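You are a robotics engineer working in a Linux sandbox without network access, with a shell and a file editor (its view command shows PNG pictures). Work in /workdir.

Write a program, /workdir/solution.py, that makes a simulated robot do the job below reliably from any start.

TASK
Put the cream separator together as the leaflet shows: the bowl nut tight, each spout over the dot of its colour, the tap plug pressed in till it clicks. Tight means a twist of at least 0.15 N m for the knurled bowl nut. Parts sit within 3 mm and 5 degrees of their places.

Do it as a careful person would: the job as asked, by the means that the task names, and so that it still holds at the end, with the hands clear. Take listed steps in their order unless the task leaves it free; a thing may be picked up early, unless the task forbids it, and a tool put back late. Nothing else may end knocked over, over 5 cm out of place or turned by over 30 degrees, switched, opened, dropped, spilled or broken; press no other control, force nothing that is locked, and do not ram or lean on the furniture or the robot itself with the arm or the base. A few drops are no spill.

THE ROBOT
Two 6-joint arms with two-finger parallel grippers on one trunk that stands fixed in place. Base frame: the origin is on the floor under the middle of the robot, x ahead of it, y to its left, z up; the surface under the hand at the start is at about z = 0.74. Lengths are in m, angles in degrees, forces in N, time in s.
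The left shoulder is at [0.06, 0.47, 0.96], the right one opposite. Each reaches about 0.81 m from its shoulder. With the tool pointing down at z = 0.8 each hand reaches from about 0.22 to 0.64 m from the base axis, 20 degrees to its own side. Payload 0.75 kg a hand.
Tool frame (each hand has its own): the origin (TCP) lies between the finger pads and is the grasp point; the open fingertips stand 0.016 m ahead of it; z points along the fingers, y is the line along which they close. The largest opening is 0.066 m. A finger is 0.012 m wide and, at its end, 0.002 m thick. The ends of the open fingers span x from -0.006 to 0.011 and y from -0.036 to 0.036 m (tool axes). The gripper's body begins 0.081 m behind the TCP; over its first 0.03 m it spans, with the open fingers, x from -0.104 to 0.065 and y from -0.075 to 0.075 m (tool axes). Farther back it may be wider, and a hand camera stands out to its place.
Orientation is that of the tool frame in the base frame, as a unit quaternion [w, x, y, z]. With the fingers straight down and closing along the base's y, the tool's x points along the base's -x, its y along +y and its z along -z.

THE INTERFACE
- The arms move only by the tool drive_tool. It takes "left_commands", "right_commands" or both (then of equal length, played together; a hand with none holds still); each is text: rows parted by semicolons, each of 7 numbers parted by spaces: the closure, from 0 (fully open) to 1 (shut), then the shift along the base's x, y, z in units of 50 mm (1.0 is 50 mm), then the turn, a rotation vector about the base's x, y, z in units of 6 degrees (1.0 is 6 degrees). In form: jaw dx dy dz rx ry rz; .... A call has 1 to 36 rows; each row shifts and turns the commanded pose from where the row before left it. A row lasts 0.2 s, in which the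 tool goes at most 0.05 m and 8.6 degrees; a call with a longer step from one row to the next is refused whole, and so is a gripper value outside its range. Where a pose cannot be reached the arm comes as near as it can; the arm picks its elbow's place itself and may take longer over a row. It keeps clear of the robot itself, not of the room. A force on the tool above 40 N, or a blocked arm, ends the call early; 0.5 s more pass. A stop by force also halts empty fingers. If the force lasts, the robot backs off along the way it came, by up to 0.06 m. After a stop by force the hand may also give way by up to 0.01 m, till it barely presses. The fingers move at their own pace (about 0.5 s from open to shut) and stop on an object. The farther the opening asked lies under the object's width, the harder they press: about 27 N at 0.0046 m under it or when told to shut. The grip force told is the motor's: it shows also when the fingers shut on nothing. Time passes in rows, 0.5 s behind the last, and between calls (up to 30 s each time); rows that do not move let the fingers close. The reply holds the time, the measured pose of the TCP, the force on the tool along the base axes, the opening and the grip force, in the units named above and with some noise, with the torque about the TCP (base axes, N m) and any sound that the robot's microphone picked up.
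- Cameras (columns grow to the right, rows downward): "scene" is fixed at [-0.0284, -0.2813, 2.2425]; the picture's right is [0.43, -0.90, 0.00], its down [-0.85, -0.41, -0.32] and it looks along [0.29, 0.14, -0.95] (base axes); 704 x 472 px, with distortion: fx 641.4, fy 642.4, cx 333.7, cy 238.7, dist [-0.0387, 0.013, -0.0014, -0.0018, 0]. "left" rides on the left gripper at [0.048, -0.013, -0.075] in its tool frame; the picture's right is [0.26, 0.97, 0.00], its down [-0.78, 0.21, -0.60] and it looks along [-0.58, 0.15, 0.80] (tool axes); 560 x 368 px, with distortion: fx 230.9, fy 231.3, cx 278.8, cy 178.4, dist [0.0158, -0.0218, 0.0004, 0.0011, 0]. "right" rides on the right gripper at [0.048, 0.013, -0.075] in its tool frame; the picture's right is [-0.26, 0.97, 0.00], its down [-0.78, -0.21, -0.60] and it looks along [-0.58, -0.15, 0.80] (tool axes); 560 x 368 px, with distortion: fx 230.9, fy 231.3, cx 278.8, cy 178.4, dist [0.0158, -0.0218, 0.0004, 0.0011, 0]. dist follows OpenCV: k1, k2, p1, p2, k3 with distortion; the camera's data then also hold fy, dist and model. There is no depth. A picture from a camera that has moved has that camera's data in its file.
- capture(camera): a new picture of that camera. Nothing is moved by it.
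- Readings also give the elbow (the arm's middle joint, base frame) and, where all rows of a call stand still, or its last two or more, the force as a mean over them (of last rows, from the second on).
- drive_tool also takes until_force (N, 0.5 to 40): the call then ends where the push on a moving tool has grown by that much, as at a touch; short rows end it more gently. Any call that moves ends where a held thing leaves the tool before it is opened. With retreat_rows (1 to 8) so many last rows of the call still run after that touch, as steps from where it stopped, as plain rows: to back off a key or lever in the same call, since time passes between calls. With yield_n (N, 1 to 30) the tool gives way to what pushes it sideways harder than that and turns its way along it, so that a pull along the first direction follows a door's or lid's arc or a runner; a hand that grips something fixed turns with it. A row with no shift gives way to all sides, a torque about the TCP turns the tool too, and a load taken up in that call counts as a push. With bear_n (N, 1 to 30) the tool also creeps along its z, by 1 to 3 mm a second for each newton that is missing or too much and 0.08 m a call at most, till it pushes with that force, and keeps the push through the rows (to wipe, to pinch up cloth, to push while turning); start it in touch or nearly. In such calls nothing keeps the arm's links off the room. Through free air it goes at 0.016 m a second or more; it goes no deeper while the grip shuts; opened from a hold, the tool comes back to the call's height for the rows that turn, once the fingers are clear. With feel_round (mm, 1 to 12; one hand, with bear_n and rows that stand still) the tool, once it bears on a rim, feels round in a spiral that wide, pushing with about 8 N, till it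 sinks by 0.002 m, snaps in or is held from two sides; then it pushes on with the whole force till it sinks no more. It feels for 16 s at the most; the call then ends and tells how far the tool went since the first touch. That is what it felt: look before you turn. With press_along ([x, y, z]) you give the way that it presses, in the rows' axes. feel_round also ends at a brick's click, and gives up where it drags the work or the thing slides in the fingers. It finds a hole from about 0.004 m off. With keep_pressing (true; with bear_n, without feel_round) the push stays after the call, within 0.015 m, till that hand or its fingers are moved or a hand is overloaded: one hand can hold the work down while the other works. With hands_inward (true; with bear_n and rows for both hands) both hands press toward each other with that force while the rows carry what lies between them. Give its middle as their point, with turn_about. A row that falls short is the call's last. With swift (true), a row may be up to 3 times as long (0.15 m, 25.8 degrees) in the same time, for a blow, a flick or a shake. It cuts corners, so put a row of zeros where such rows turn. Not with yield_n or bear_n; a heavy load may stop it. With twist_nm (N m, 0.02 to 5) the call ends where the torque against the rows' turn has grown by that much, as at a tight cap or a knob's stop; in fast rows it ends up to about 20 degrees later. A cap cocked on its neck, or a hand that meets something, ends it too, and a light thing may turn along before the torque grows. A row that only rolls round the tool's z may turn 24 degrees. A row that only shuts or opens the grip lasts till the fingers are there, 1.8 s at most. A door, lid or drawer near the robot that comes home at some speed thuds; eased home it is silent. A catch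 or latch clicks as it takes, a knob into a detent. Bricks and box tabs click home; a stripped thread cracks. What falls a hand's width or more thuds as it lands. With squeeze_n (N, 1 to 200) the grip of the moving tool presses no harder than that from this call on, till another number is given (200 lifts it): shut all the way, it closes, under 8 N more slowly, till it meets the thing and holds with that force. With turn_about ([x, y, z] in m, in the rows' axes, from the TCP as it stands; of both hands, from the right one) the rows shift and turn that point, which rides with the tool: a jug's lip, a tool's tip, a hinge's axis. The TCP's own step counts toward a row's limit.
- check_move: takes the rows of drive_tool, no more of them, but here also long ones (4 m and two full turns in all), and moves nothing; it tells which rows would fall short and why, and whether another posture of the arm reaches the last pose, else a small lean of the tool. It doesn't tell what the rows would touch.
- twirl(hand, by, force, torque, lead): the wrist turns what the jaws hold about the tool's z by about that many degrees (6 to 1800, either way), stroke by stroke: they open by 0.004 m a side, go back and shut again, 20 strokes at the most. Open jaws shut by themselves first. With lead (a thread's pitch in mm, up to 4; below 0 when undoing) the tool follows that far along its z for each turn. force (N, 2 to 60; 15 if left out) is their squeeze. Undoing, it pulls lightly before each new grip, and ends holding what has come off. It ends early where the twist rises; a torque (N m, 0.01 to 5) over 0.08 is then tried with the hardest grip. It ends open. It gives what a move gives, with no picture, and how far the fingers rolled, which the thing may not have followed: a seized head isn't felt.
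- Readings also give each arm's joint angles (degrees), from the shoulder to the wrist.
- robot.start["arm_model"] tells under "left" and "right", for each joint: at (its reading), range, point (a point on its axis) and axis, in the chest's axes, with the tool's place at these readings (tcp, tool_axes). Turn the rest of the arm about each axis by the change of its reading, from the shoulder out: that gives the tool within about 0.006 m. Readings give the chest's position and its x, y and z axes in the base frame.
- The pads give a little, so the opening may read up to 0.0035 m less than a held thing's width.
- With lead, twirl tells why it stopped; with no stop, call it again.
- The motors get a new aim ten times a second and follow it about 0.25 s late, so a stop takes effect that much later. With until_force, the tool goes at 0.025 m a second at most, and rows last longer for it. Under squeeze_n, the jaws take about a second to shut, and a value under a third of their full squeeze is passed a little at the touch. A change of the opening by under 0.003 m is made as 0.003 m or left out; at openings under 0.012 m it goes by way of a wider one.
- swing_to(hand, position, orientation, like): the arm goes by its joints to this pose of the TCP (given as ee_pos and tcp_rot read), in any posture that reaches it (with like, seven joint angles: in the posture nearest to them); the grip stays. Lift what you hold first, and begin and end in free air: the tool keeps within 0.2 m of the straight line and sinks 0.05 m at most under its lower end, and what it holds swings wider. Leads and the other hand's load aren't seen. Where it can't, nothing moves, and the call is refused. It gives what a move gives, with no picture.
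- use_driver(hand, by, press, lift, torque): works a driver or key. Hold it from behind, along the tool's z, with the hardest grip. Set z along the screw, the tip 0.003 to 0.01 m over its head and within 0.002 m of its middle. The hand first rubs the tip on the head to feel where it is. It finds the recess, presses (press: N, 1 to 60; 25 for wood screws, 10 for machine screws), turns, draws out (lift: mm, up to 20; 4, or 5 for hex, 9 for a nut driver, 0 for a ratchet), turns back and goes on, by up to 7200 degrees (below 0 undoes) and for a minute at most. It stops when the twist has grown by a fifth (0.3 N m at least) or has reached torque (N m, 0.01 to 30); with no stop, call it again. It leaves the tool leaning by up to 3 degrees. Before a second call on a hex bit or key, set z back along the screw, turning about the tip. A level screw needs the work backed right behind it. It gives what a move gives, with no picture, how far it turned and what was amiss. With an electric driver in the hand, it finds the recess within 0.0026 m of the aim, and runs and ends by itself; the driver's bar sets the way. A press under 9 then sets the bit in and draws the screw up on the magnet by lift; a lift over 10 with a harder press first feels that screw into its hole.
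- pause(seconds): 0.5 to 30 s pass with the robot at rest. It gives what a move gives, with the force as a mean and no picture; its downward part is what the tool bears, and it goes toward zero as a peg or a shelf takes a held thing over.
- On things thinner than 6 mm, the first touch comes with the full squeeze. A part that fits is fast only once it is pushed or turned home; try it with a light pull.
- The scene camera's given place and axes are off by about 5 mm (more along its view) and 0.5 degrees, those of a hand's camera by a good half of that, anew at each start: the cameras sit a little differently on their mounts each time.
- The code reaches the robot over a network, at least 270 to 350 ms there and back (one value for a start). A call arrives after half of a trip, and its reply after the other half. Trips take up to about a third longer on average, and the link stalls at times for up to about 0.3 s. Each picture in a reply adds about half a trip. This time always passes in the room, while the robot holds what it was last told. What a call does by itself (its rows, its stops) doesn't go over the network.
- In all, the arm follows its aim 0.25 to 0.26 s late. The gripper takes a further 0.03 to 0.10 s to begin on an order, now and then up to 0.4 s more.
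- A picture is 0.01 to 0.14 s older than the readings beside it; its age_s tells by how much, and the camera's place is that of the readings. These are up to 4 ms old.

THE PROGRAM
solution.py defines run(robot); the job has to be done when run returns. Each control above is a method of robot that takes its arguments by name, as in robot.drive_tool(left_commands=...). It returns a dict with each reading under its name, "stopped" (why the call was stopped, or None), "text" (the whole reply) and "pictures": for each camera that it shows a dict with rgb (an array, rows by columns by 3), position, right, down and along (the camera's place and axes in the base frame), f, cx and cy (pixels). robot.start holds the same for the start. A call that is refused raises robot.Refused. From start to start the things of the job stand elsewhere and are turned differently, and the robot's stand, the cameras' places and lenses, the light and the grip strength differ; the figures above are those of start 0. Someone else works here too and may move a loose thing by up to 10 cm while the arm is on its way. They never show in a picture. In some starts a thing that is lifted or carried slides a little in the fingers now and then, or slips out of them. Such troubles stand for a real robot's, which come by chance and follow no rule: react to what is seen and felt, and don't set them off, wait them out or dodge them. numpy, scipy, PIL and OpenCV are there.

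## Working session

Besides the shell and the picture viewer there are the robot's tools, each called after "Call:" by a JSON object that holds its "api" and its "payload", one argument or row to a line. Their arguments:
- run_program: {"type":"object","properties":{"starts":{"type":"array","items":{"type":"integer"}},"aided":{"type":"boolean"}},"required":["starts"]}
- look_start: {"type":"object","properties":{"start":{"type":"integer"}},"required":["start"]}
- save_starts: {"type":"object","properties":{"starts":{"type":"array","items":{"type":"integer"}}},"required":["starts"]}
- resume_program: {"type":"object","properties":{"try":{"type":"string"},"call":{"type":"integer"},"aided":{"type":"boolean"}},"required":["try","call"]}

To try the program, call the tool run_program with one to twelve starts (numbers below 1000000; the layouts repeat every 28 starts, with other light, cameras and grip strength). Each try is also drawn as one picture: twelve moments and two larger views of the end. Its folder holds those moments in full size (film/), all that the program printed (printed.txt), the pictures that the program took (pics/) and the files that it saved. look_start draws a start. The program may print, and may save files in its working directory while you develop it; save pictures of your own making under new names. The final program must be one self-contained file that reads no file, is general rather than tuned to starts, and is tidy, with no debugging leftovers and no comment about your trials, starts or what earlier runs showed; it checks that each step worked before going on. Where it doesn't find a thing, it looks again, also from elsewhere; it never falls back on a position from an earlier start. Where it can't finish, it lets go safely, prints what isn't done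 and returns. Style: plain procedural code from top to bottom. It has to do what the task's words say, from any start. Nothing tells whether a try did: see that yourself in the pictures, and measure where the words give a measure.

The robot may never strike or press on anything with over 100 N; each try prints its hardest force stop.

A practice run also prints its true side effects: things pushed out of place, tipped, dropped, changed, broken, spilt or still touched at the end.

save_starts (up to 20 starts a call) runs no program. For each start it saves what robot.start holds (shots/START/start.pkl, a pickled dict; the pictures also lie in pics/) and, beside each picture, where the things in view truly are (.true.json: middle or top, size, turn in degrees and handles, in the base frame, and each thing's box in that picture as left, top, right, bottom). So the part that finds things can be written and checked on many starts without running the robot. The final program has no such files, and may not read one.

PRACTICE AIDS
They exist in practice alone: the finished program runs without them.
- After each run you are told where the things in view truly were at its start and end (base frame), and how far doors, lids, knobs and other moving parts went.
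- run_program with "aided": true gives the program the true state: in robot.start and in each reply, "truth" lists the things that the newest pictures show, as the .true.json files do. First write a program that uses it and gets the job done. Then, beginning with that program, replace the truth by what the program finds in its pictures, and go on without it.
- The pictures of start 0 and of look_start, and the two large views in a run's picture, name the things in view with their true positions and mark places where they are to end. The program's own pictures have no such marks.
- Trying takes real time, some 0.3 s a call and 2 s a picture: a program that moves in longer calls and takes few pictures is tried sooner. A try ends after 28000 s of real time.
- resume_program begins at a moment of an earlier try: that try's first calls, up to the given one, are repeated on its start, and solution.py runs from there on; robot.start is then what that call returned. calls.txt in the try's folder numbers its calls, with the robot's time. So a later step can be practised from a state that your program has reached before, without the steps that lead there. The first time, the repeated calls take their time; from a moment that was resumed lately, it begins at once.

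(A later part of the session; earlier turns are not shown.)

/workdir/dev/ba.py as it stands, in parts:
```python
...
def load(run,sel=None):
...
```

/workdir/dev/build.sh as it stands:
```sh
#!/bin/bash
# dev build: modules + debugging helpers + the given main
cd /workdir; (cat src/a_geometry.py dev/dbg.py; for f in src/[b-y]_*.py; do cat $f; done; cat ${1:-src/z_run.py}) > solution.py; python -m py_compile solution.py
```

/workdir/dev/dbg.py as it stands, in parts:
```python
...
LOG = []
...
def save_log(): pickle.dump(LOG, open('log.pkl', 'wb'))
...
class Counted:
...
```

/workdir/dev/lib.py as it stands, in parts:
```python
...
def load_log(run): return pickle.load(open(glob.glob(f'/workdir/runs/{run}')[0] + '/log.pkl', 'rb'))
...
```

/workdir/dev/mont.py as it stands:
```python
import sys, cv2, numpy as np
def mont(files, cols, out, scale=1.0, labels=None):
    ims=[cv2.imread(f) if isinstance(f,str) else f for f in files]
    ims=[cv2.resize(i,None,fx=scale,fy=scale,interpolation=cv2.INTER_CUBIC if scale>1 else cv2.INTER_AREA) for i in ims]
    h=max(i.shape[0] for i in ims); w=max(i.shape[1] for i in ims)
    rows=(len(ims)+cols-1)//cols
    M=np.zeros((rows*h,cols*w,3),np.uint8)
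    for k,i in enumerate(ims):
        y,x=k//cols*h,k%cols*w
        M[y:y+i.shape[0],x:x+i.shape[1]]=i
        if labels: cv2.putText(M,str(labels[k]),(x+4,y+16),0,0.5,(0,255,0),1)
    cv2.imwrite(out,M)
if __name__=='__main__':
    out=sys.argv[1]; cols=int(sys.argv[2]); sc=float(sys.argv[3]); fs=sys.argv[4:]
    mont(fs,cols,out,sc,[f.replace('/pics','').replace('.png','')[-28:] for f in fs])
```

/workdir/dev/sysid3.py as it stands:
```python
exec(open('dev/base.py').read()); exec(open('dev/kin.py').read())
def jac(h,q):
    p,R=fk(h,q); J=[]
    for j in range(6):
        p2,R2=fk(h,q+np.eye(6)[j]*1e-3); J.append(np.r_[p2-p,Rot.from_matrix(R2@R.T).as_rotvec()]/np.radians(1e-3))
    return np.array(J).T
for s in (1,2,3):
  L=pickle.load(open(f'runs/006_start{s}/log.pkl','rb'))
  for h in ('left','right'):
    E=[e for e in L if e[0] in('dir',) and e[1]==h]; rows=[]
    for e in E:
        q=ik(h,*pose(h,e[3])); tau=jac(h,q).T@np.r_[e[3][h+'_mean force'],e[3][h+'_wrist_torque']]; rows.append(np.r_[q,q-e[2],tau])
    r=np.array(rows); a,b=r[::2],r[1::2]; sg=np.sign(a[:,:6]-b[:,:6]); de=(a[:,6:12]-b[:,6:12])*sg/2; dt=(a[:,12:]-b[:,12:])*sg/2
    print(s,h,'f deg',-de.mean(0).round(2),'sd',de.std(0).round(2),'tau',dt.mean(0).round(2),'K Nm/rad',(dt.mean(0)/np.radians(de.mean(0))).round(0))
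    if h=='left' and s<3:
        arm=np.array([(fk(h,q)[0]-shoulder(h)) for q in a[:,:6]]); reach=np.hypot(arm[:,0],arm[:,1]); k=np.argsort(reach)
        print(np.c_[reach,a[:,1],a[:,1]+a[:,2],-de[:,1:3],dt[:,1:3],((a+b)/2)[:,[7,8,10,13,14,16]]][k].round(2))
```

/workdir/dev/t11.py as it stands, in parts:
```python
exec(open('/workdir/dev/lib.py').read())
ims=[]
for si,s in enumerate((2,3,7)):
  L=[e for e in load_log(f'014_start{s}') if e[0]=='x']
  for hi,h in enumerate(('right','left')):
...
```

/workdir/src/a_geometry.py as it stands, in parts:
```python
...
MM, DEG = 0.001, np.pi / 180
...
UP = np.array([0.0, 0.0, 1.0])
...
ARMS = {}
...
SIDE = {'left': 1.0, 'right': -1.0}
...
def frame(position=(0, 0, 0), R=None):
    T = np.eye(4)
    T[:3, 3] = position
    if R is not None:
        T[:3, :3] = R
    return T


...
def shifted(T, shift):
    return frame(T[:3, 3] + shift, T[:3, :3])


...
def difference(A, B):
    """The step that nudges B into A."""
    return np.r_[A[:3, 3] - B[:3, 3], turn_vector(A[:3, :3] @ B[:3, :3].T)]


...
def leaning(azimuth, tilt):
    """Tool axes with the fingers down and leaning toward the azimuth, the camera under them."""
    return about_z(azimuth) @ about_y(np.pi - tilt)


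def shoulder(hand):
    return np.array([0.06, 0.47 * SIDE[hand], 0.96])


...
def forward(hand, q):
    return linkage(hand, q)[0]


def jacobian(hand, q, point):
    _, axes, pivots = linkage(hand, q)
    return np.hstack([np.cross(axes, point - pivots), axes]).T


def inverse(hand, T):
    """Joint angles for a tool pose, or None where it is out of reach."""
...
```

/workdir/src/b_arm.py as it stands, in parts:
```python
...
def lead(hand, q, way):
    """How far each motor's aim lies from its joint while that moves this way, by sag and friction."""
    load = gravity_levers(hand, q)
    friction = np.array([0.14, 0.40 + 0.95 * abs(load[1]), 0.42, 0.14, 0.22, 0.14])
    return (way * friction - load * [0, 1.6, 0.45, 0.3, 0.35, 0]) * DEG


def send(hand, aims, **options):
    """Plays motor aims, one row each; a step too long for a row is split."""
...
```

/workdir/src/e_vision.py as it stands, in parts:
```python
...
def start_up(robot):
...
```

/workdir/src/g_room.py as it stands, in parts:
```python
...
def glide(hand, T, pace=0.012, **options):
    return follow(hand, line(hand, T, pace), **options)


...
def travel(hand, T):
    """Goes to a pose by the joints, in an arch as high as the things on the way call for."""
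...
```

View /workdir/tmp/m.png

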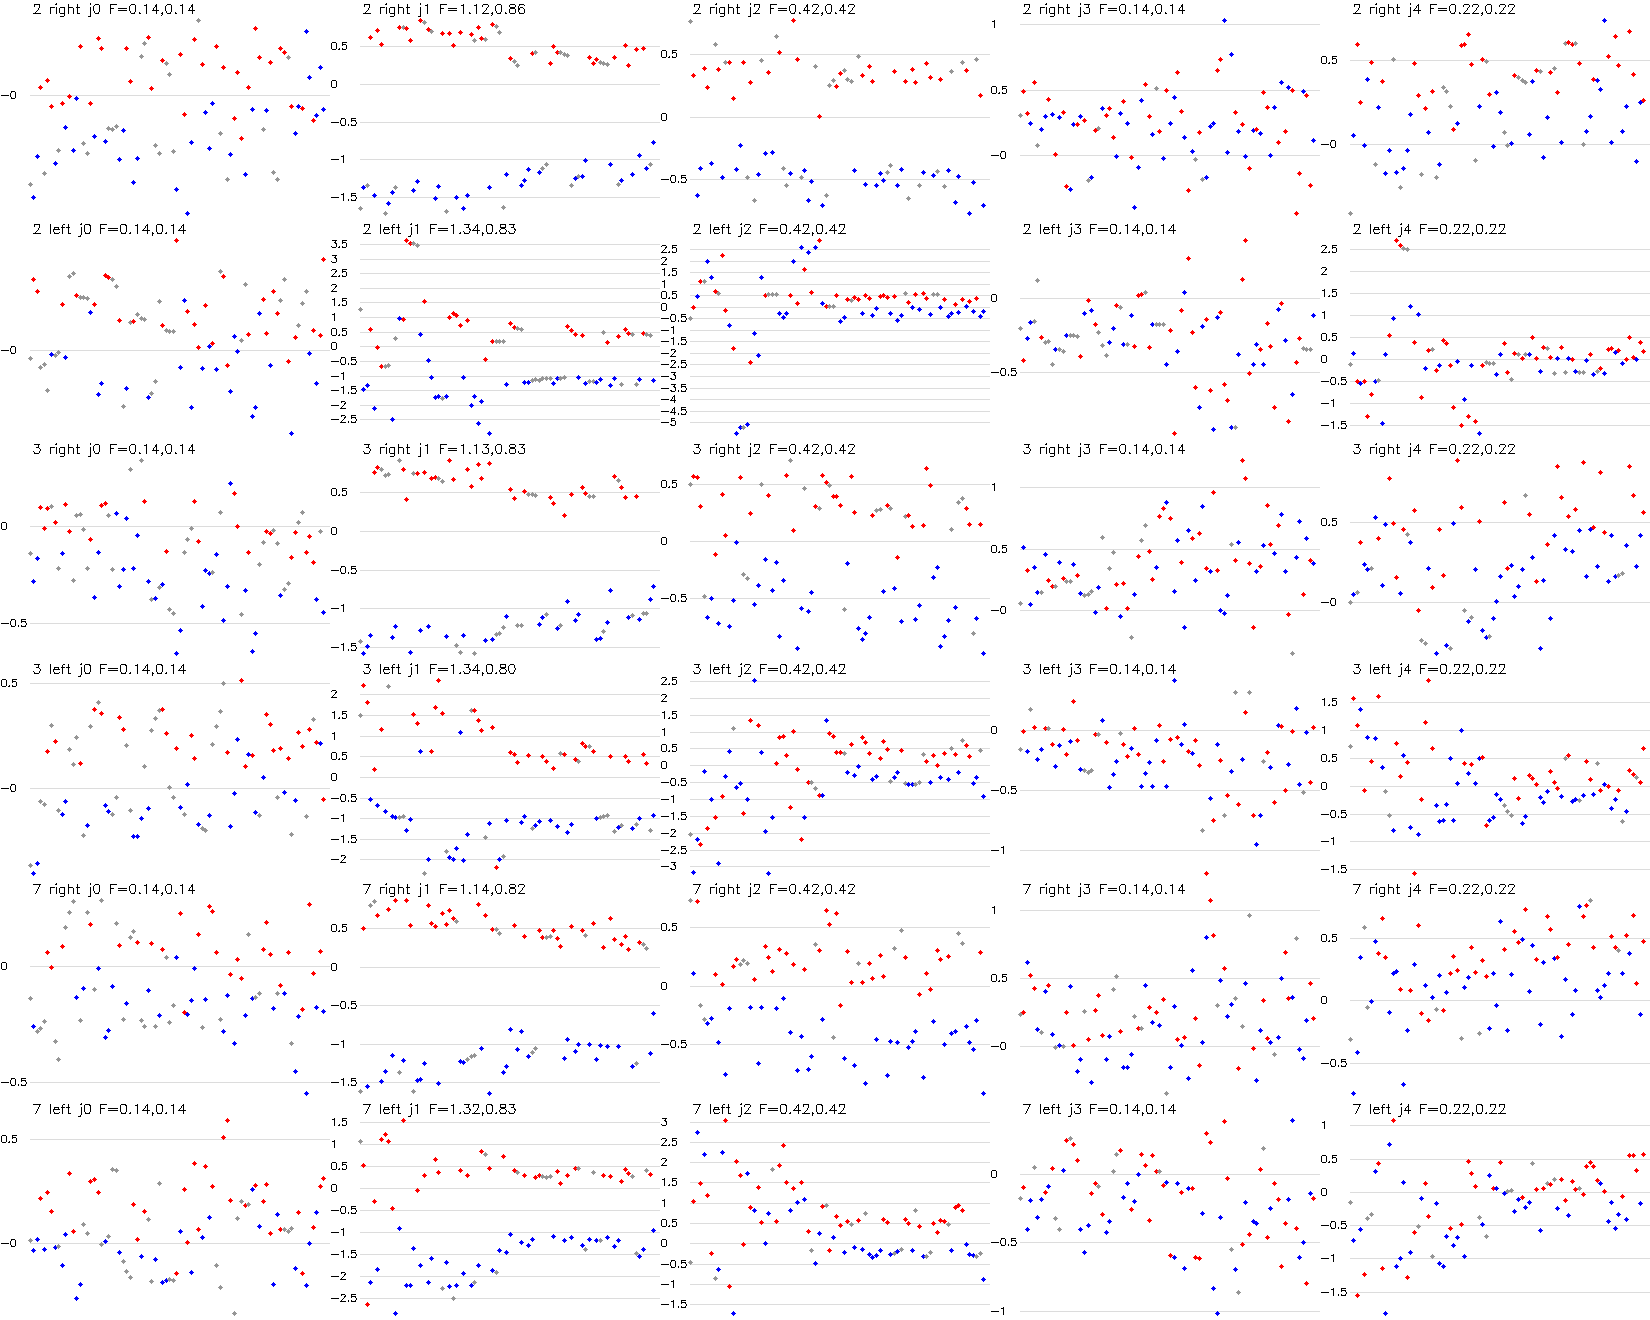

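```bash
cd /workdir && cat > dev/t12.py <<'EOF'
exec(open('/workdir/dev/lib.py').read())
np.set_printoptions(precision=2, suppress=True, linewidth=220, sign=' ')
for si,s in enumerate((2,3,7)):
  L=[e for e in load_log(f'014_start{s}') if e[0]=='x']
  for hi,h in enumerate(('right','left')):
    E=[e for e in L if e[1]==h]; 
    if h=='left': E=E[1:]
    Q=np.array([e[3] for e in E]); dq=np.diff(Q,axis=0,prepend=Q[:1])/DEG
    way=np.zeros(6); R=[]; S=[]
    for e,q,d,ep in zip(E,Q,dq,[E[0]]+E):
        way=np.where(np.abs(d)>0.08,np.sign(d),way)
        R.append(difference(forward(h,q+lead(h,q,way)),e[2][-1])/np.repeat([MM,DEG],3)); S.append(difference(e[2][-1],ep[2][-1])/np.repeat([MM,DEG],3))
    R=np.array(R); S=np.array(S)
    for a,b in ((2,41),(43,82)):
        r=R[a:b]-R[a:b].mean(0)
        print(s,h,a,'mean',R[a:b].mean(0),'sd',r.std(0),'ac1',(r[1:]*r[:-1]).mean(0)/r.var(0),'corr step',(r*np.sign(S[a:b])).mean(0)/r.std(0))
EOF
python dev/t12.py
```

```text
2 right 2 mean [ 0.3   0.57 -5.14 -0.36  0.18 -0.  ] sd [ 1.43  1.65  5.17  0.46  0.41  0.15] ac1 [ 0.24  0.19 -0.09 -0.15 -0.12  0.15] corr step [ 0.04 -0.6  -0.42 -0.32 -0.44 -0.18]
2 right 43 mean [ 0.2   0.12 -3.07 -0.24  0.13  0.03] sd [ 1.87  1.51  3.51  0.39  0.44  0.17] ac1 [ 0.01 -0.15 -0.02 -0.02 -0.14 -0.14] corr step [-0.53 -0.23 -0.2  -0.24 -0.18 -0.25]
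2 left 2 mean [-0.01  0.17 -2.96  0.38  0.05  0.04] sd [ 1.63  1.    9.85  0.8   0.5   0.16] ac1 [ 0.47  0.38  0.29  0.38  0.35  0.47] corr step [-0.13 -0.16  0.15  0.06  0.22 -0.24]
2 left 43 mean [ 0.63  0.09 -1.74  0.32  0.13  0.05] sd [ 1.32  1.28  3.61  0.36  0.48  0.18] ac1 [ 0.36  0.28  0.18  0.07  0.16 -0.06] corr step [ 0.19 -0.27 -0.32 -0.24 -0.3  -0.4 ]
3 right 2 mean [-0.08  0.46 -3.8  -0.29  0.07 -0.02] sd [ 1.67  1.27  6.9   0.58  0.57  0.19] ac1 [ 0.19  0.13  0.22  0.22  0.18  0.18] corr step [-0.48 -0.38 -0.28 -0.19 -0.36 -0.25]
3 right 43 mean [ 0.08  0.18 -2.82 -0.19  0.03 -0.1 ] sd [ 1.99  1.67  3.11  0.37  0.45  0.2 ] ac1 [ 0.06  0.36  0.48  0.38  0.43  0.23] corr step [-0.44 -0.3  -0.08 -0.07 -0.1  -0.03]
3 left 2 mean [-0.76 -0.04 -2.95  0.28  0.1   0.06] sd [  1.86   1.84  13.23   1.01   0.68   0.19] ac1 [ 0.41  0.43  0.14  0.12  0.19  0.03] corr step [-0.69 -0.37 -0.4  -0.23 -0.32 -0.32]
3 left 43 mean [-0.17 -0.1  -2.15  0.27  0.29  0.11] sd [ 1.58  1.23  3.27  0.32  0.44  0.18] ac1 [-0.02  0.05  0.01  0.08  0.12  0.04] corr step [-0.36 -0.51 -0.28 -0.44 -0.41 -0.29]
7 right 2 mean [-0.1   0.09 -3.7  -0.32  0.12 -0.02] sd [ 1.6   1.49  6.67  0.6   0.6   0.19] ac1 [ 0.27  0.21  0.3   0.31  0.29  0.28] corr step [-0.34 -0.24 -0.27 -0.35 -0.42 -0.39]
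7 right 43 mean [ 0.38  0.34 -2.04 -0.12  0.   -0.07] sd [ 1.55  1.4   1.87  0.22  0.28  0.2 ] ac1 [ 0.13  0.33  0.23 -0.03  0.18  0.33] corr step [-0.22 -0.03  0.14  0.01  0.17 -0.2 ]
7 left 2 mean [-0.13 -0.71 -4.98  0.45  0.23  0.05] sd [ 1.33  1.33  5.72  0.5   0.3   0.21] ac1 [ 0.3   0.4  -0.02 -0.05 -0.04  0.26] corr step [-0.26 -0.38 -0.21 -0.19  0.02 -0.43]
7 left 43 mean [ 1.01 -0.4  -1.42  0.23  0.09  0.07] sd [ 1.22  1.25  3.32  0.35  0.43  0.17] ac1 [-0.26  0.17  0.01  0.03  0.01  0.36] corr step [-0.15 -0.41 -0.38 -0.41 -0.42 -0.14]
```

```bash
cd /workdir && cat > dev/t12.py <<'EOF'
exec(open('/workdir/dev/lib.py').read())
np.set_printoptions(precision=2, suppress=True, linewidth=220, sign=' ')
D=[]
for si,s in enumerate((2,3,7)):
  L=load_log(f'014_start{s}'); E={h:[] for h in SIDE}
  for i,e in enumerate(L):
      if e[0]=='x' and L[i+1][0]=='reply': E[e[1]].append((inverse(e[1],e[2][-1]),e[3],L[i+1][2][e[1]][2],[inverse(e[1],T) for T in e[2]]))
  for h in SIDE:
      X=E[h][1:] if h=='left' else E[h]
      D+=[(s,h,0,X[0:41]),(s,h,1,X[41:82])]
def score(gain,scale,sel):
    out=[]
    for s,h,k,X in D:
        if not sel(h,k): continue
        bias=None; qp=None
        for i,(c,q,way,path) in enumerate(X):
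            sag=lead(h,q,np.zeros(6)); band=(lead(h,q,np.ones(6))-sag)*scale
            if bias is None: bias=(q-(c-sag-way*band))*0.7; qp=q; continue
            p=qp.copy()
            for cc in path: p=np.clip(p,cc-sag+bias-band,cc-sag+bias+band)
            edge=np.abs(np.abs(p-(c-sag+bias))-band)<1e-9
            out.append(difference(forward(h,q),forward(h,p))[:3]/MM)
            bias+=gain*(q-p)*(edge|(np.abs(q-p)>0.1*DEG)); qp=q
    return np.sqrt(np.mean(np.square(out),0))
for name,sel in (('normal',lambda h,k:not(h=='left' and k==0)),('stretched',lambda h,k:h=='left' and k==0)):
    print(name)
    for g in (0.1,0.2,0.35,0.5,0.8): print(g,score(g,np.ones(6),sel))
    for j in range(5):
        print('joint',j,[ (f,score(0.3,1+(f-1)*np.eye(6)[j],sel)) for f in (0.5,0.75,0.9,1.25)])
EOF
python dev/t12.py
```

```text
normal
0.1 [ 0.73  0.68  0.95]
0.2 [ 0.73  0.67  0.94]
0.35 [ 0.74  0.66  0.95]
0.5 [ 0.76  0.67  0.97]
0.8 [ 0.82  0.72  1.04]
joint 0 [(0.5, array([ 0.86,  0.78,  0.95])), (0.75, array([ 0.78,  0.7 ,  0.95])), (0.9, array([ 0.75,  0.67,  0.95])), (1.25, array([ 0.74,  0.68,  0.95]))]
joint 1 [(0.5, array([ 0.77,  0.67,  3.66])), (0.75, array([ 0.74,  0.66,  1.77])), (0.9, array([ 0.74,  0.66,  0.95])), (1.25, array([ 0.74,  0.67,  1.87]))]
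joint 2 [(0.5, array([ 1.26,  1.07,  1.73])), (0.75, array([ 0.9 ,  0.79,  1.21])), (0.9, array([ 0.77,  0.69,  1.01])), (1.25, array([ 0.83,  0.73,  1.07]))]
joint 3 [(0.5, array([ 0.73,  0.66,  0.95])), (0.75, array([ 0.73,  0.66,  0.95])), (0.9, array([ 0.73,  0.66,  0.95])), (1.25, array([ 0.74,  0.67,  0.95]))]
joint 4 [(0.5, array([ 0.73,  0.68,  0.94])), (0.75, array([ 0.72,  0.66,  0.94])), (0.9, array([ 0.73,  0.66,  0.94])), (1.25, array([ 0.78,  0.68,  0.97]))]
stretched
0.1 [ 0.92  1.04  3.95]
0.2 [ 0.87  0.99  4.04]
0.35 [ 0.86  0.93  4.17]
0.5 [ 0.87  0.9   4.31]
0.8 [ 0.9   0.91  4.83]
joint 0 [(0.5, array([ 1.24,  1.13,  4.15])), (0.75, array([ 1.02,  1.02,  4.15])), (0.9, array([ 0.91,  0.97,  4.15])), (1.25, array([ 0.81,  0.91,  4.15]))]
joint 1 [(0.5, array([ 0.89,  0.94,  7.51])), (0.75, array([ 0.87,  0.94,  4.48])), (0.9, array([ 0.87,  0.94,  3.8 ])), (1.25, array([ 0.86,  0.97,  6.07]))]
joint 2 [(0.5, array([ 0.88,  1.09,  4.39])), (0.75, array([ 0.86,  0.99,  4.21])), (0.9, array([ 0.86,  0.96,  4.16])), (1.25, array([ 0.89,  0.96,  4.23]))]
joint 3 [(0.5, array([ 0.8 ,  0.93,  4.15])), (0.75, array([ 0.83,  0.94,  4.15])), (0.9, array([ 0.85,  0.94,  4.15])), (1.25, array([ 0.9 ,  0.96,  4.15]))]
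joint 4 [(0.5, array([ 0.89,  0.95,  4.15])), (0.75, array([ 0.87,  0.94,  4.15])), (0.9, array([ 0.86,  0.94,  4.15])), (1.25, array([ 0.87,  0.98,  4.16]))]
```

```bash
cd /workdir && python dev/sysid3.py | grep "K Nm"; grep -n "sound\|heard\|click" runs/012*/printed.txt | head -5; python - <<'EOF'
import pickle
L=pickle.load(open('/workdir/runs/012_start2/log.pkl','rb'))
R=[e for e in L if e[0]=='reply']
print(R[-1][1]['text']); print(R[-1][1].keys())
import collections
print(collections.Counter(k for r in R for k in r[1]))
EOF
```

```text
1 left f deg [0.16 0.97 0.41 0.16 0.25 0.18] sd [0.07 0.18 0.12 0.15 0.15 0.15] tau [-0.18 -1.45 -2.61 -0.05  0.35 -0.02] K Nm/rad [ 66.  86. 367.  20. -80.   8.]
1 right f deg [0.12 1.03 0.33 0.14 0.25 0.13] sd [0.11 0.17 0.15 0.22 0.12 0.26] tau [-0.34 -0.81 -2.9  -0.   -0.49 -0.03] K Nm/rad [155.  45. 498.   1. 112.  15.]
2 left f deg [0.16 0.9  0.34 0.16 0.25 0.13] sd [0.15 0.12 0.11 0.13 0.15 0.2 ] tau [-0.27 -0.36 -2.74 -0.19 -0.74 -0.02] K Nm/rad [ 95.  23. 467.  69. 168.  10.]
2 right f deg [0.06 0.93 0.37 0.16 0.13 0.07] sd [0.11 0.08 0.16 0.15 0.13 0.16] tau [-0.13 -1.7  -2.81 -0.02  0.45 -0.01] K Nm/rad [ 133.  105.  440.    9. -205.    9.]
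3 left f deg [0.17 1.06 0.36 0.11 0.18 0.18] sd [0.11 0.18 0.25 0.12 0.2  0.13] tau [-0.15 -1.01 -2.81  0.12 -0.11 -0.02] K Nm/rad [ 51.  55. 444. -58.  36.   5.]
3 right f deg [0.16 0.86 0.37 0.03 0.19 0.18] sd [0.11 0.2  0.18 0.17 0.13 0.21] tau [-0.21 -1.25 -2.61 -0.02 -0.2  -0.03] K Nm/rad [ 74.  84. 409.  31.  61.   9.]
time: 1234.6
left_ee_pos: [0.3653, 0.4457, 1.0307]
left_tcp_rot: [0.104, 0.037, 0.994, 0.002]
left_contact_force: [-1.7, -0.1, 2.5]
left_mean force: [-2.06, -0.04, 1.43]
left_wrist_torque: [0.04, 0.1, -0.04]
left_gripper_width: 0.066
left_grip_force: 0.0
left_joint angles: [5.2, -17.3, 0.0, 114.6, -0.9, 70.9, 1.1]
left_elbow: [0.0279, 0.4729, 1.2639]
right_ee_pos: [0.356, -0.1662, 0.8031]
right_tcp_rot: [0.177, 0.249, 0.949, -0.073]
right_contact_force: [0.8, 0.8, 5.0]
right_mean force: [0.87, 2.35, 4.53]
right_wrist_torque: [-0.36, 0.28, -0.19]
right_gripper_width: 0.0121
right_grip_force: 30.5
right_joint angles: [55.9, 29.7, 0.0, 102.9, -28.3, 52.2, 103.7]
right_elbow: [0.1722, -0.3041, 1.191]
right joints allow a turn about the tool's z of: [70.0, -280.0]
chest position: [-0.0, 0.0, 0.9599]
chest axes: [[1.0, 0.0, 0.0], [0.0, 1.0, 0.0], [0.0, 0.0, 1.0]]
dict_keys(['stopped', 'text', 'time', 'left_ee_pos', 'left_tcp_rot', 'left_contact_force', 'left_mean force', 'left_wrist_torque', 'left_gripper_width', 'left_grip_force', 'left_joint angles', 'left_elbow', 'right_ee_pos', 'right_tcp_rot', 'right_contact_force', 'right_mean force', 'right_wrist_torque', 'right_gripper_width', 'right_grip_force', 'right_joint angles', 'right_elbow', "right joints allow a turn about the tool's z of", 'chest position', 'chest axes'])
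Counter({'stopped': 212, 'text': 212, 'time': 212, 'left_ee_pos': 212, 'left_tcp_rot': 212, 'left_contact_force': 212, 'left_wrist_torque': 212, 'left_gripper_width': 212, 'left_grip_force': 212, 'left_joint angles': 212, 'left_elbow': 212, 'right_ee_pos': 212, 'right_tcp_rot': 212, 'right_contact_force': 212, 'right_wrist_torque': 212, 'right_gripper_width': 212, 'right_grip_force': 212, 'right_joint angles': 212, 'right_elbow': 212, 'chest position': 212, 'chest axes': 212, "right joints allow a turn about the tool's z of": 180, 'left_mean force': 111, 'right_mean force': 111, "left joints allow a turn about the tool's z of": 32})
```

```bash
cd /workdir && cat > dev/x5.py <<'EOF'
def run(robot):
    robot = Counted(robot)
    start_up(robot)
    h = 'right'
    ARMS[h]['jaw'] = 1.0
    for c, tilt in (([0.47, -0.35], 10), ([0.6, -0.33], 45)):
        d = np.r_[c, 0] - shoulder(h)
        T = frame([*c, 0.9], leaning(np.arctan2(d[1], d[0]), tilt * DEG))
        travel(h, T)
        glide(h, shifted(T, -0.11 * UP))
        z = 0.79
        while z > 0.70:
            z -= 0.005
            r = glide(h, shifted(T, (z - 0.9) * UP), free=False, rest=3)
            LOG.append(('x', 'down', ARMS[h]['aim'].copy(), ARMS[h]['q'].copy(), r['right_mean force'], r['right_wrist_torque'], r['stopped']))
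            if r['stopped'] or r['right_mean force'][2] > 25: break
        base = ARMS[h]['aim'].copy()
        for j, amount in ((0, 1.5), (2, 0.7), (3, 4), (4, 2), (5, 4)):
            for s in (0.5, 1, 0, -0.5, -1, 0):
                r = send(h, [base + np.eye(6)[j] * s * amount * DEG] * 4)
                LOG.append(('x', 'j%d' % j, ARMS[h]['aim'].copy(), ARMS[h]['q'].copy(), r['right_mean force'], r['right_wrist_torque'], r['stopped']))
        glide(h, T)
    save_log()
EOF
dev/build.sh dev/x5.py
```

```text
(no output)
```

Call:
{"api": "run_program", "payload": {
  "starts": [2],
  "aided": true
}}

```text
start 2: the program ran to its end; ended at 158 s after 93 calls; force stops 1, the hardest at 40 N; side effects: none; picture: runs/015_start2/film.png
truly, at the start (base frame, m): bowl base middle [0.6, 0.119, 0.783], turned -73.0 degrees; sealing ring middle [0.286, 0.348, 0.76], turned -83.0 degrees; cone disc middle [0.298, 0.259, 0.772], turned -83.0 degrees; cone disc middle [0.309, 0.17, 0.772], turned -83.0 degrees; cone disc middle [0.32, 0.08, 0.772], turned -83.0 degrees; cone disc middle [0.376, 0.359, 0.772], turned -83.0 degrees; cone disc middle [0.387, 0.27, 0.772], turned -83.0 degrees; cone disc middle [0.398, 0.181, 0.772], turned -83.0 degrees; brass top disc middle [0.41, 0.092, 0.777], turned -83.0 degrees; bowl hood middle [0.553, 0.427, 0.773], turned -7.0 degrees; skim milk spout middle [0.353, -0.213, 0.769], turned -18.0 degrees; cream spout middle [0.289, -0.394, 0.761], turned -91.0 degrees; float chamber middle [0.692, -0.189, 0.763], turned 146.0 degrees; milk float middle [0.407, 0.471, 0.753], turned -121.0 degrees; milk tank middle [0.557, -0.503, 0.78], turned 143.0 degrees; knurled bowl nut middle [0.582, 0.221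, 0.746], turned 167.0 degrees
truly, at the end (base frame, m): bowl base middle [0.6, 0.119, 0.783], turned -73.0 degrees; sealing ring middle [0.286, 0.348, 0.76], turned -83.0 degrees; cone disc middle [0.298, 0.259, 0.772], turned -83.0 degrees; cone disc middle [0.309, 0.17, 0.772], turned -83.0 degrees; cone disc middle [0.32, 0.08, 0.772], turned -83.0 degrees; cone disc middle [0.376, 0.359, 0.772], turned -83.0 degrees; cone disc middle [0.387, 0.27, 0.772], turned -83.0 degrees; cone disc middle [0.398, 0.181, 0.772], turned -83.0 degrees; brass top disc middle [0.41, 0.092, 0.777], turned -83.0 degrees; bowl hood middle [0.553, 0.427, 0.773], turned -7.0 degrees; skim milk spout middle [0.353, -0.213, 0.769], turned -18.0 degrees; cream spout middle [0.289, -0.394, 0.761], turned -91.0 degrees; float chamber middle [0.692, -0.189, 0.763], turned 146.0 degrees; milk float middle [0.407, 0.471, 0.753], turned -121.0 degrees; milk tank middle [0.557, -0.503, 0.78], turned 143.0 degrees; knurled bowl nut middle [0.582, 0.221, 0.746], turned 167.0 degrees
```

```bash
cd /workdir && cat > dev/t13.py <<'EOF'
exec(open('/workdir/dev/lib.py').read())
np.set_printoptions(precision=2, suppress=True, linewidth=220, sign=' ', floatmode='fixed')
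h='right'
for e in [e for e in load_log('015*') if e[0]=='x']:
    _,tag,aim,q,F,M,st=e; T=forward(h,q)
    tau=jacobian(h,q,T[:3,3]).T@np.r_[F,M]
    print(tag, 'z %.1f'%(T[2,3]*1000-740), 'defl',(q+lead(h,q,np.zeros(6))-aim)/DEG,'F',np.round(F,1),'tau',tau,st or '')
EOF
python dev/t13.py
```

```text
down z 44.2 defl [ 0.20 -0.98 -0.34 -0.43  0.25  0.73] F [ 0.90 -0.50  4.20] tau [-0.30 -1.52 -0.92 -0.06  0.10  0.00] 
down z 39.3 defl [ 0.13 -0.98 -0.30 -0.44  0.33  0.74] F [ 0.60  0.00  4.60] tau [-0.07 -1.76 -1.03 -0.02  0.04 -0.00] 
down z 33.7 defl [ 0.16 -0.88 -0.32 -0.43  0.47  0.74] F [-1.90 -1.00  4.40] tau [-0.17 -1.11  0.25 -0.06  0.65 -0.02] 
down z 29.5 defl [ 0.17 -0.98 -0.24 -0.13  0.09  0.54] F [-0.30 -0.00  4.40] tau [ 0.04 -1.46 -0.52 -0.04  0.26 -0.03] 
down z 23.2 defl [ 0.15 -0.82 -0.24 -0.13  0.24  0.44] F [-3.50 -0.40  4.40] tau [ 0.30 -0.88  0.80 -0.01  0.85 -0.06] 
down z 18.2 defl [ 0.17 -0.79 -0.30 -0.13  0.27  0.44] F [-3.60 -0.80  4.50] tau [ 0.17 -0.82  0.92 -0.05  0.93 -0.06] 
down z 16.1 defl [ 0.15 -1.20 -0.29 -0.14  0.41  0.44] F [-4.60 -1.30 12.70] tau [ 0.07 -3.96 -0.28 -0.08  0.99 -0.07] 
down z 16.0 defl [ 0.11 -1.94 -0.24 -0.04  0.99  0.34] F [-8.40 -2.20 22.80] tau [ 0.17 -7.25 -0.61 -0.03  1.63 -0.05] 
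down z 16.3 defl [ 0.00  0.00  0.00  0.00  0.00  0.00] F [-23.50  -6.20  28.20] tau [ 0.31 -7.34  3.97  0.11  3.57  0.01] stopped in row 3 (right hand): the force on the tool passed its limit at 40 N (the readings are from after the stop); the commanded pose is now the measured one
j0 z 16.3 defl [-0.42  0.00 -0.01  0.31 -0.00 -0.30] F [-3.40 -1.40  0.20] tau [-0.09  0.43  1.31 -0.09  0.48 -0.05] 
j0 z 16.4 defl [-0.54 -0.01 -0.03  0.79  0.09 -0.90] F [-2.70 -1.30 -0.40] tau [-0.13  0.42  1.01 -0.08  0.26 -0.04] 
j0 z 16.3 defl [-0.09 -0.01 -0.00  0.20  0.10 -0.30] F [ 0.90  0.50 -0.40] tau [ 0.12 -0.10 -0.41  0.02 -0.26 -0.02] 
j0 z 16.3 defl [-0.33  0.01 -0.05  0.61  0.27 -0.70] F [-5.40 -0.80 -0.30] tau [ 0.35  0.91  2.07 -0.00  0.75 -0.05] 
j0 z 16.6 defl [-0.29 -0.03 -0.02  0.50 -0.00 -0.60] F [ 3.20  1.20  0.40] tau [ 0.12 -0.49 -1.19  0.06 -0.30  0.02] 
j0 z 16.5 defl [-0.57 -0.02 -0.02  0.61 -0.01 -0.60] F [ 2.10  0.40 -1.00] tau [-0.08 -0.16 -0.84 -0.06 -0.55 -0.02] 
j2 z 16.3 defl [-0.53 -0.04 -0.25  0.60 -0.11 -0.60] F [ 10.00   2.10   1.80] tau [-0.37 -2.48 -4.44 -0.05 -1.72  0.04] 
j2 z 16.3 defl [-0.53 -0.08 -0.50  0.60 -0.31 -0.60] F [ 11.40   2.20   2.60] tau [-0.43 -3.21 -5.30 -0.15 -2.08 -0.04] 
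j2 z 16.3 defl [-0.40 -0.08  0.20 -0.00 -0.31  0.10] F [ 0.70 -0.50  0.10] tau [-0.31 -0.30 -0.40 -0.01 -0.24  0.03] 
j2 z 17.0 defl [-0.37 -0.08  0.32  0.01  0.08  0.10] F [-8.00 -3.10  0.40] tau [-0.33  1.21  3.24 -0.05  1.33  0.01] 
j2 z 17.9 defl [-0.37 -0.07  0.40  0.21  0.20 -0.10] F [-8.20 -2.50  0.70] tau [-0.08  1.45  3.54  0.04  1.69  0.04] 
j2 z 17.5 defl [-0.41 -0.10 -0.11  0.70 -0.01 -0.40] F [ 6.00  2.50  0.60] tau [ 0.31 -1.36 -2.70  0.04 -1.09 -0.02] 
j3 z 17.3 defl [-0.41 -0.07 -0.11  0.80  0.09 -0.90] F [ 1.00  0.80  0.00] tau [ 0.24 -0.41 -0.67  0.02 -0.38 -0.03] 
j3 z 17.4 defl [-0.37 -0.08 -0.11  0.51  0.29 -0.70] F [-2.70 -0.70  0.50] tau [ 0.03  0.27  1.01  0.01  0.43  0.02] 
j3 z 17.1 defl [-0.40 -0.06 -0.12  0.50  0.18 -0.50] F [ 0.40 -0.30  1.10] tau [-0.21 -0.20 -0.07 -0.01  0.21  0.03] 
j3 z 17.2 defl [-0.35 -0.06 -0.09  0.61 -0.11 -0.30] F [ 3.30  1.00  1.60] tau [-0.02 -1.01 -1.46  0.06 -0.36  0.06] 
j3 z 17.2 defl [-0.32 -0.04 -0.09  0.19 -0.11 -0.10] F [-4.00 -1.40  1.30] tau [-0.11  0.08  1.32  0.02  0.57  0.01] 
j3 z 17.0 defl [-0.31 -0.03 -0.12  0.40 -0.02 -0.50] F [-1.80 -0.70  1.10] tau [-0.08 -0.41  0.24 -0.08  0.00 -0.02] 
j4 z 16.6 defl [-0.32 -0.03 -0.10  0.50 -0.39 -0.60] F [ 1.30  0.40 -0.30] tau [ 0.00 -0.46 -0.84  0.06 -0.56  0.03] 
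j4 z 16.3 defl [-0.32 -0.04 -0.16  0.50 -0.38 -0.60] F [ 0.20 -0.30  0.40] tau [-0.18 -0.58 -0.54  0.01 -0.43  0.03] 
j4 z 16.9 defl [-0.31 -0.02 -0.19  0.70  0.39 -0.70] F [-1.00 -0.20  2.20] tau [ 0.12 -0.43  0.25 -0.09  0.42 -0.09] 
j4 z 17.4 defl [-0.35 -0.00 -0.22  0.69  0.59 -0.70] F [-0.60  0.20  1.30] tau [ 0.20 -0.19  0.18 -0.01  0.32 -0.04] 
j4 z 18.3 defl [-0.36  0.01 -0.22  0.91  0.18 -0.80] F [ 2.80  1.20  0.90] tau [ 0.17 -0.69 -1.20 -0.03 -0.32 -0.03] 
j4 z 17.0 defl [-0.35 -0.02 -0.12  0.31 -0.11 -0.50] F [-1.20 -0.50 -0.20] tau [-0.12  0.04  0.28  0.04 -0.06  0.05] 
j5 z 16.9 defl [-0.35 -0.01 -0.14  0.41 -0.02 -0.40] F [ 0.40  0.40  0.00] tau [ 0.12 -0.22 -0.33  0.00 -0.20 -0.00] 
j5 z 16.8 defl [-0.36 -0.01 -0.11  0.51 -0.01 -0.90] F [ 4.00  1.00 -0.30] tau [-0.06 -0.65 -1.65  0.02 -0.76  0.02] 
j5 z 16.3 defl [-0.38 -0.01  0.06  0.41 -0.22 -0.30] F [ 7.00  2.00  0.20] tau [-0.08 -1.25 -2.85  0.05 -1.12  0.06] 
j5 z 16.2 defl [-0.39 -0.01  0.08  0.60 -0.21 -0.60] F [ 3.20  1.00 -0.10] tau [ 0.06 -0.57 -1.35 -0.05 -0.59 -0.05] 
j5 z 16.3 defl [-0.39 -0.04  0.11  0.81 -0.21 -0.80] F [ 3.10  1.30 -0.50] tau [ 0.16 -0.46 -1.32  0.02 -0.63 -0.00] 
j5 z 16.3 defl [-0.38 -0.04  0.10  0.30 -0.11 -0.50] F [-3.00 -1.10 -0.30] tau [-0.14  0.42  1.09  0.03  0.28  0.04] 
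down z 89.9 defl [ -0.11  -1.04  -0.30 -31.64   0.04  31.64] F [ 3.40  0.40  4.80] tau [-0.24 -2.70 -2.49  0.05 -0.76  0.05] 
down z 89.4 defl [ -0.11  -1.01  -0.27 -31.64   0.06  31.64] F [ 2.40  0.10  4.40] tau [-0.30 -2.46 -2.07  0.03 -0.65  0.03] 
down z 89.3 defl [ -0.09  -1.05  -0.19 -31.64   0.05  31.64] F [ 2.00 -0.20  4.10] tau [-0.40 -2.21 -1.79  0.04 -0.53  0.04] 
down z 88.8 defl [ -0.09  -1.01  -0.17 -31.84   0.06  31.84] F [ 1.20 -0.00  3.50] tau [-0.17 -1.91 -1.46  0.00 -0.48  0.00] 
down z 88.3 defl [ -0.10  -0.97  -0.14 -31.84   0.03  31.84] F [ 0.80 -0.20  3.40] tau [-0.24 -1.83 -1.29  0.00 -0.42  0.00] 
down z 88.0 defl [ -0.09  -0.95  -0.09 -31.84  -0.05  31.84] F [ 0.50 -0.20  3.20] tau [-0.13 -1.71 -1.16 -0.05 -0.40 -0.05] 
down z 87.7 defl [ -0.08  -0.95  -0.06 -31.84  -0.04  31.84] F [ 0.20 -0.10  3.20] tau [-0.05 -1.61 -0.99 -0.04 -0.30 -0.04] 
down z 87.5 defl [ -0.08  -0.92  -0.06 -31.84  -0.04  31.84] F [-0.20 -0.30  2.90] tau [-0.12 -1.47 -0.80 -0.04 -0.24 -0.04] 
down z 87.2 defl [ -0.07  -0.90  -0.05 -31.84  -0.03  31.84] F [-0.40 -0.30  3.00] tau [-0.08 -1.49 -0.77 -0.02 -0.25 -0.02] 
down z 86.9 defl [ -0.07  -0.88  -0.02 -31.84  -0.06  31.84] F [-0.80 -0.30  2.70] tau [-0.01 -1.28 -0.55 -0.04 -0.16 -0.04] 
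down z 86.7 defl [ -0.07  -0.87  -0.01 -31.84  -0.06  31.84] F [-1.00 -0.50  2.60] tau [-0.14 -1.19 -0.42 -0.02 -0.11 -0.02] 
down z 86.6 defl [ -0.07  -0.86  -0.00 -31.84  -0.05  31.84] F [-1.10 -0.20  2.50] tau [ 0.07 -1.13 -0.36 -0.05 -0.08 -0.05] 
down z 86.5 defl [ -0.07  -0.85  -0.00 -31.84  -0.05  31.84] F [-1.20 -0.30  2.40] tau [ 0.01 -1.13 -0.36  0.00 -0.11  0.00] 
down z 86.3 defl [ -0.07  -0.84   0.01 -31.84  -0.05  31.84] F [-1.40 -0.60  2.40] tau [-0.09 -1.05 -0.23 -0.02 -0.06 -0.02] 
down z 86.1 defl [ -0.07  -0.81   0.00 -31.84  -0.05  31.84] F [-1.20 -0.40  2.00] tau [-0.02 -0.86 -0.15 -0.04 -0.01 -0.04] 
down z 85.9 defl [ -0.07  -0.79   0.00 -31.84  -0.05  31.84] F [-1.60 -0.20  2.30] tau [ 0.12 -1.01 -0.16 -0.02 -0.03 -0.02] 
down z 85.7 defl [ -0.05  -0.79   0.03 -31.84  -0.04  31.84] F [-1.20 -0.50  2.30] tau [-0.09 -1.02 -0.24 -0.04 -0.06 -0.04] 
down z 85.5 defl [ -0.05  -0.77   0.03 -31.84  -0.04  31.84] F [-1.30 -0.20  2.30] tau [ 0.10 -1.04 -0.26 -0.01 -0.06 -0.01] 
j0 z 85.4 defl [ -0.20  -0.75   0.01 -31.34  -0.05  31.44] F [-2.60 -0.80  3.10] tau [ 0.02 -1.16  0.07 -0.04  0.13 -0.04] 
j0 z 85.2 defl [ -0.22  -0.74   0.05 -29.74  -0.13  29.94] F [-1.00 -0.60  2.00] tau [-0.12 -0.85 -0.18 -0.07  0.00 -0.07] 
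j0 z 85.2 defl [  0.16  -0.72   0.04 -29.84  -0.14  29.74] F [-3.20 -0.50  1.60] tau [ 0.21 -0.57  0.48 -0.07  0.14 -0.07] 
j0 z 85.9 defl [  0.10  -0.71   0.03 -30.45  -0.44  30.74] F [-3.30 -0.70  2.60] tau [ 0.09 -1.07  0.24 -0.03  0.05 -0.03] 
j0 z 85.9 defl [  0.14  -0.70   0.01 -30.94  -0.45  31.04] F [-0.00 -0.20  3.20] tau [ 0.05 -1.66 -0.97 -0.16 -0.31 -0.16] 
j0 z 85.4 defl [ -0.16  -0.68   0.05 -30.95  -0.43  31.34] F [ 3.30  0.00  2.60] tau [-0.32 -1.65 -1.81 -0.13 -0.59 -0.13] 
j2 z 84.0 defl [ -0.11  -0.67   0.09 -30.85  -0.84  31.34] F [ 5.80  0.90  2.90] tau [-0.33 -2.04 -2.75  0.07 -0.87  0.07] 
j2 z 82.4 defl [ -0.09  -0.65  -0.01 -31.55  -0.86  31.74] F [ 2.70 -0.40  1.80] tau [-0.55 -1.55 -1.74 -0.06 -0.82 -0.06] 
j2 z 81.6 defl [ -0.09  -0.64   0.69 -30.65  -0.56  30.94] F [-7.80 -1.70  2.40] tau [ 0.24  0.06  2.33 -0.03  1.08 -0.03] 
j2 z 83.6 defl [ -0.09  -0.58   0.46 -29.75  -0.25  30.04] F [-9.90 -1.90  1.70] tau [ 0.33  0.37  2.99  0.03  1.16  0.03] 
j2 z 85.3 defl [ -0.06  -0.59   0.59 -29.85  -0.36  30.14] F [-9.70 -1.60  2.50] tau [ 0.47  0.17  2.90  0.05  1.31  0.05] 
j2 z 85.5 defl [ -0.07  -0.57  -0.13 -29.85  -0.46  30.14] F [ 1.20 -0.10  2.20] tau [-0.22 -1.22 -1.02 -0.02 -0.31 -0.02] 
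j3 z 85.6 defl [ -0.04  -0.56  -0.05 -29.55  -0.73  29.84] F [ 4.00  0.00  2.70] tau [-0.47 -1.67 -1.99 -0.07 -0.60 -0.07] 
j3 z 84.7 defl [ -0.08  -0.54  -0.00 -31.25  -0.55  31.34] F [-0.50 -0.50  0.70] tau [-0.13 -0.62 -0.36 -0.10 -0.34 -0.10] 
j3 z 84.6 defl [ -0.05  -0.54   0.01 -29.65  -0.55  30.24] F [ 2.20 -0.10  1.10] tau [-0.36 -1.08 -1.31  0.01 -0.65  0.01] 
j3 z 84.3 defl [ -0.04  -0.53   0.01 -29.54  -0.45  30.24] F [ 0.50  0.30  0.20] tau [ 0.11 -0.54 -0.62 -0.05 -0.45 -0.05] 
j3 z 84.3 defl [ -0.03  -0.54  -0.01 -28.14  -0.35  28.64] F [-3.60 -0.80  1.20] tau [ 0.07 -0.32  0.77  0.05  0.22  0.05] 
j3 z 84.2 defl [ -0.05  -0.51  -0.01 -29.95  -0.46  30.24] F [-1.30 -0.20  2.20] tau [ 0.02 -1.09 -0.34  0.02 -0.17  0.02] 
j4 z 82.0 defl [  0.08  -0.49   0.01 -29.64  -0.65  30.14] F [-1.70 -0.40  0.10] tau [ 0.05 -0.14  0.29 -0.04 -0.07 -0.04] 
j4 z 79.3 defl [  0.33  -0.48   0.01 -28.24  -0.54  28.44] F [ 1.20  0.10 -0.10] tau [-0.10 -0.42 -0.72 -0.05 -0.49 -0.05] 
j4 z 82.5 defl [  0.04  -0.49   0.03 -25.94   0.07  26.14] F [-0.90 -0.30  1.80] tau [ 0.02 -0.56  0.04  0.04  0.22  0.04] 
j4 z 84.2 defl [ -0.12  -0.48   0.02 -24.65   0.36  24.54] F [-1.90 -0.40  2.00] tau [ 0.08 -0.51  0.33  0.02  0.34  0.02] 
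j4 z 85.6 defl [ -0.24  -0.46   0.01 -21.75   0.66  21.64] F [-1.00 -0.50  1.50] tau [-0.05 -0.32  0.23 -0.02  0.29 -0.03] 
j4 z 84.5 defl [ -0.24  -0.48   0.03 -23.35  -0.84  23.34] F [-2.20 -0.30  0.30] tau [ 0.08 -0.20  0.35 -0.00 -0.06 -0.01] 
j5 z 83.8 defl [ -0.26  -0.46   0.00 -22.25  -0.54  22.14] F [-5.30 -0.60  0.60] tau [ 0.37  0.07  1.38 -0.05  0.37 -0.05] 
j5 z 83.5 defl [ -0.24  -0.45  -0.03 -21.25  -0.35  21.04] F [-4.00 -0.40  0.80] tau [ 0.35  0.33  1.38  0.04  0.69  0.04] 
j5 z 84.2 defl [ -0.22  -0.43  -0.06 -23.95  -0.63  23.84] F [ 0.60  0.10  0.50] tau [-0.00 -0.43 -0.45 -0.05 -0.22 -0.05] 
j5 z 84.1 defl [ -0.19  -0.44  -0.07 -25.14  -0.54  25.14] F [ 2.20  0.30  1.10] tau [-0.16 -0.70 -0.97  0.07 -0.25  0.07] 
j5 z 84.0 defl [ -0.18  -0.43  -0.06 -26.74  -0.54  26.74] F [ 1.30  0.20 -0.40] tau [-0.14  0.08 -0.30  0.08 -0.10  0.08] 
j5 z 83.8 defl [ -0.19  -0.41  -0.04 -24.64  -0.63  24.34] F [-2.00 -0.40  0.60] tau [ 0.05 -0.06  0.51  0.02  0.19  0.02] 
```

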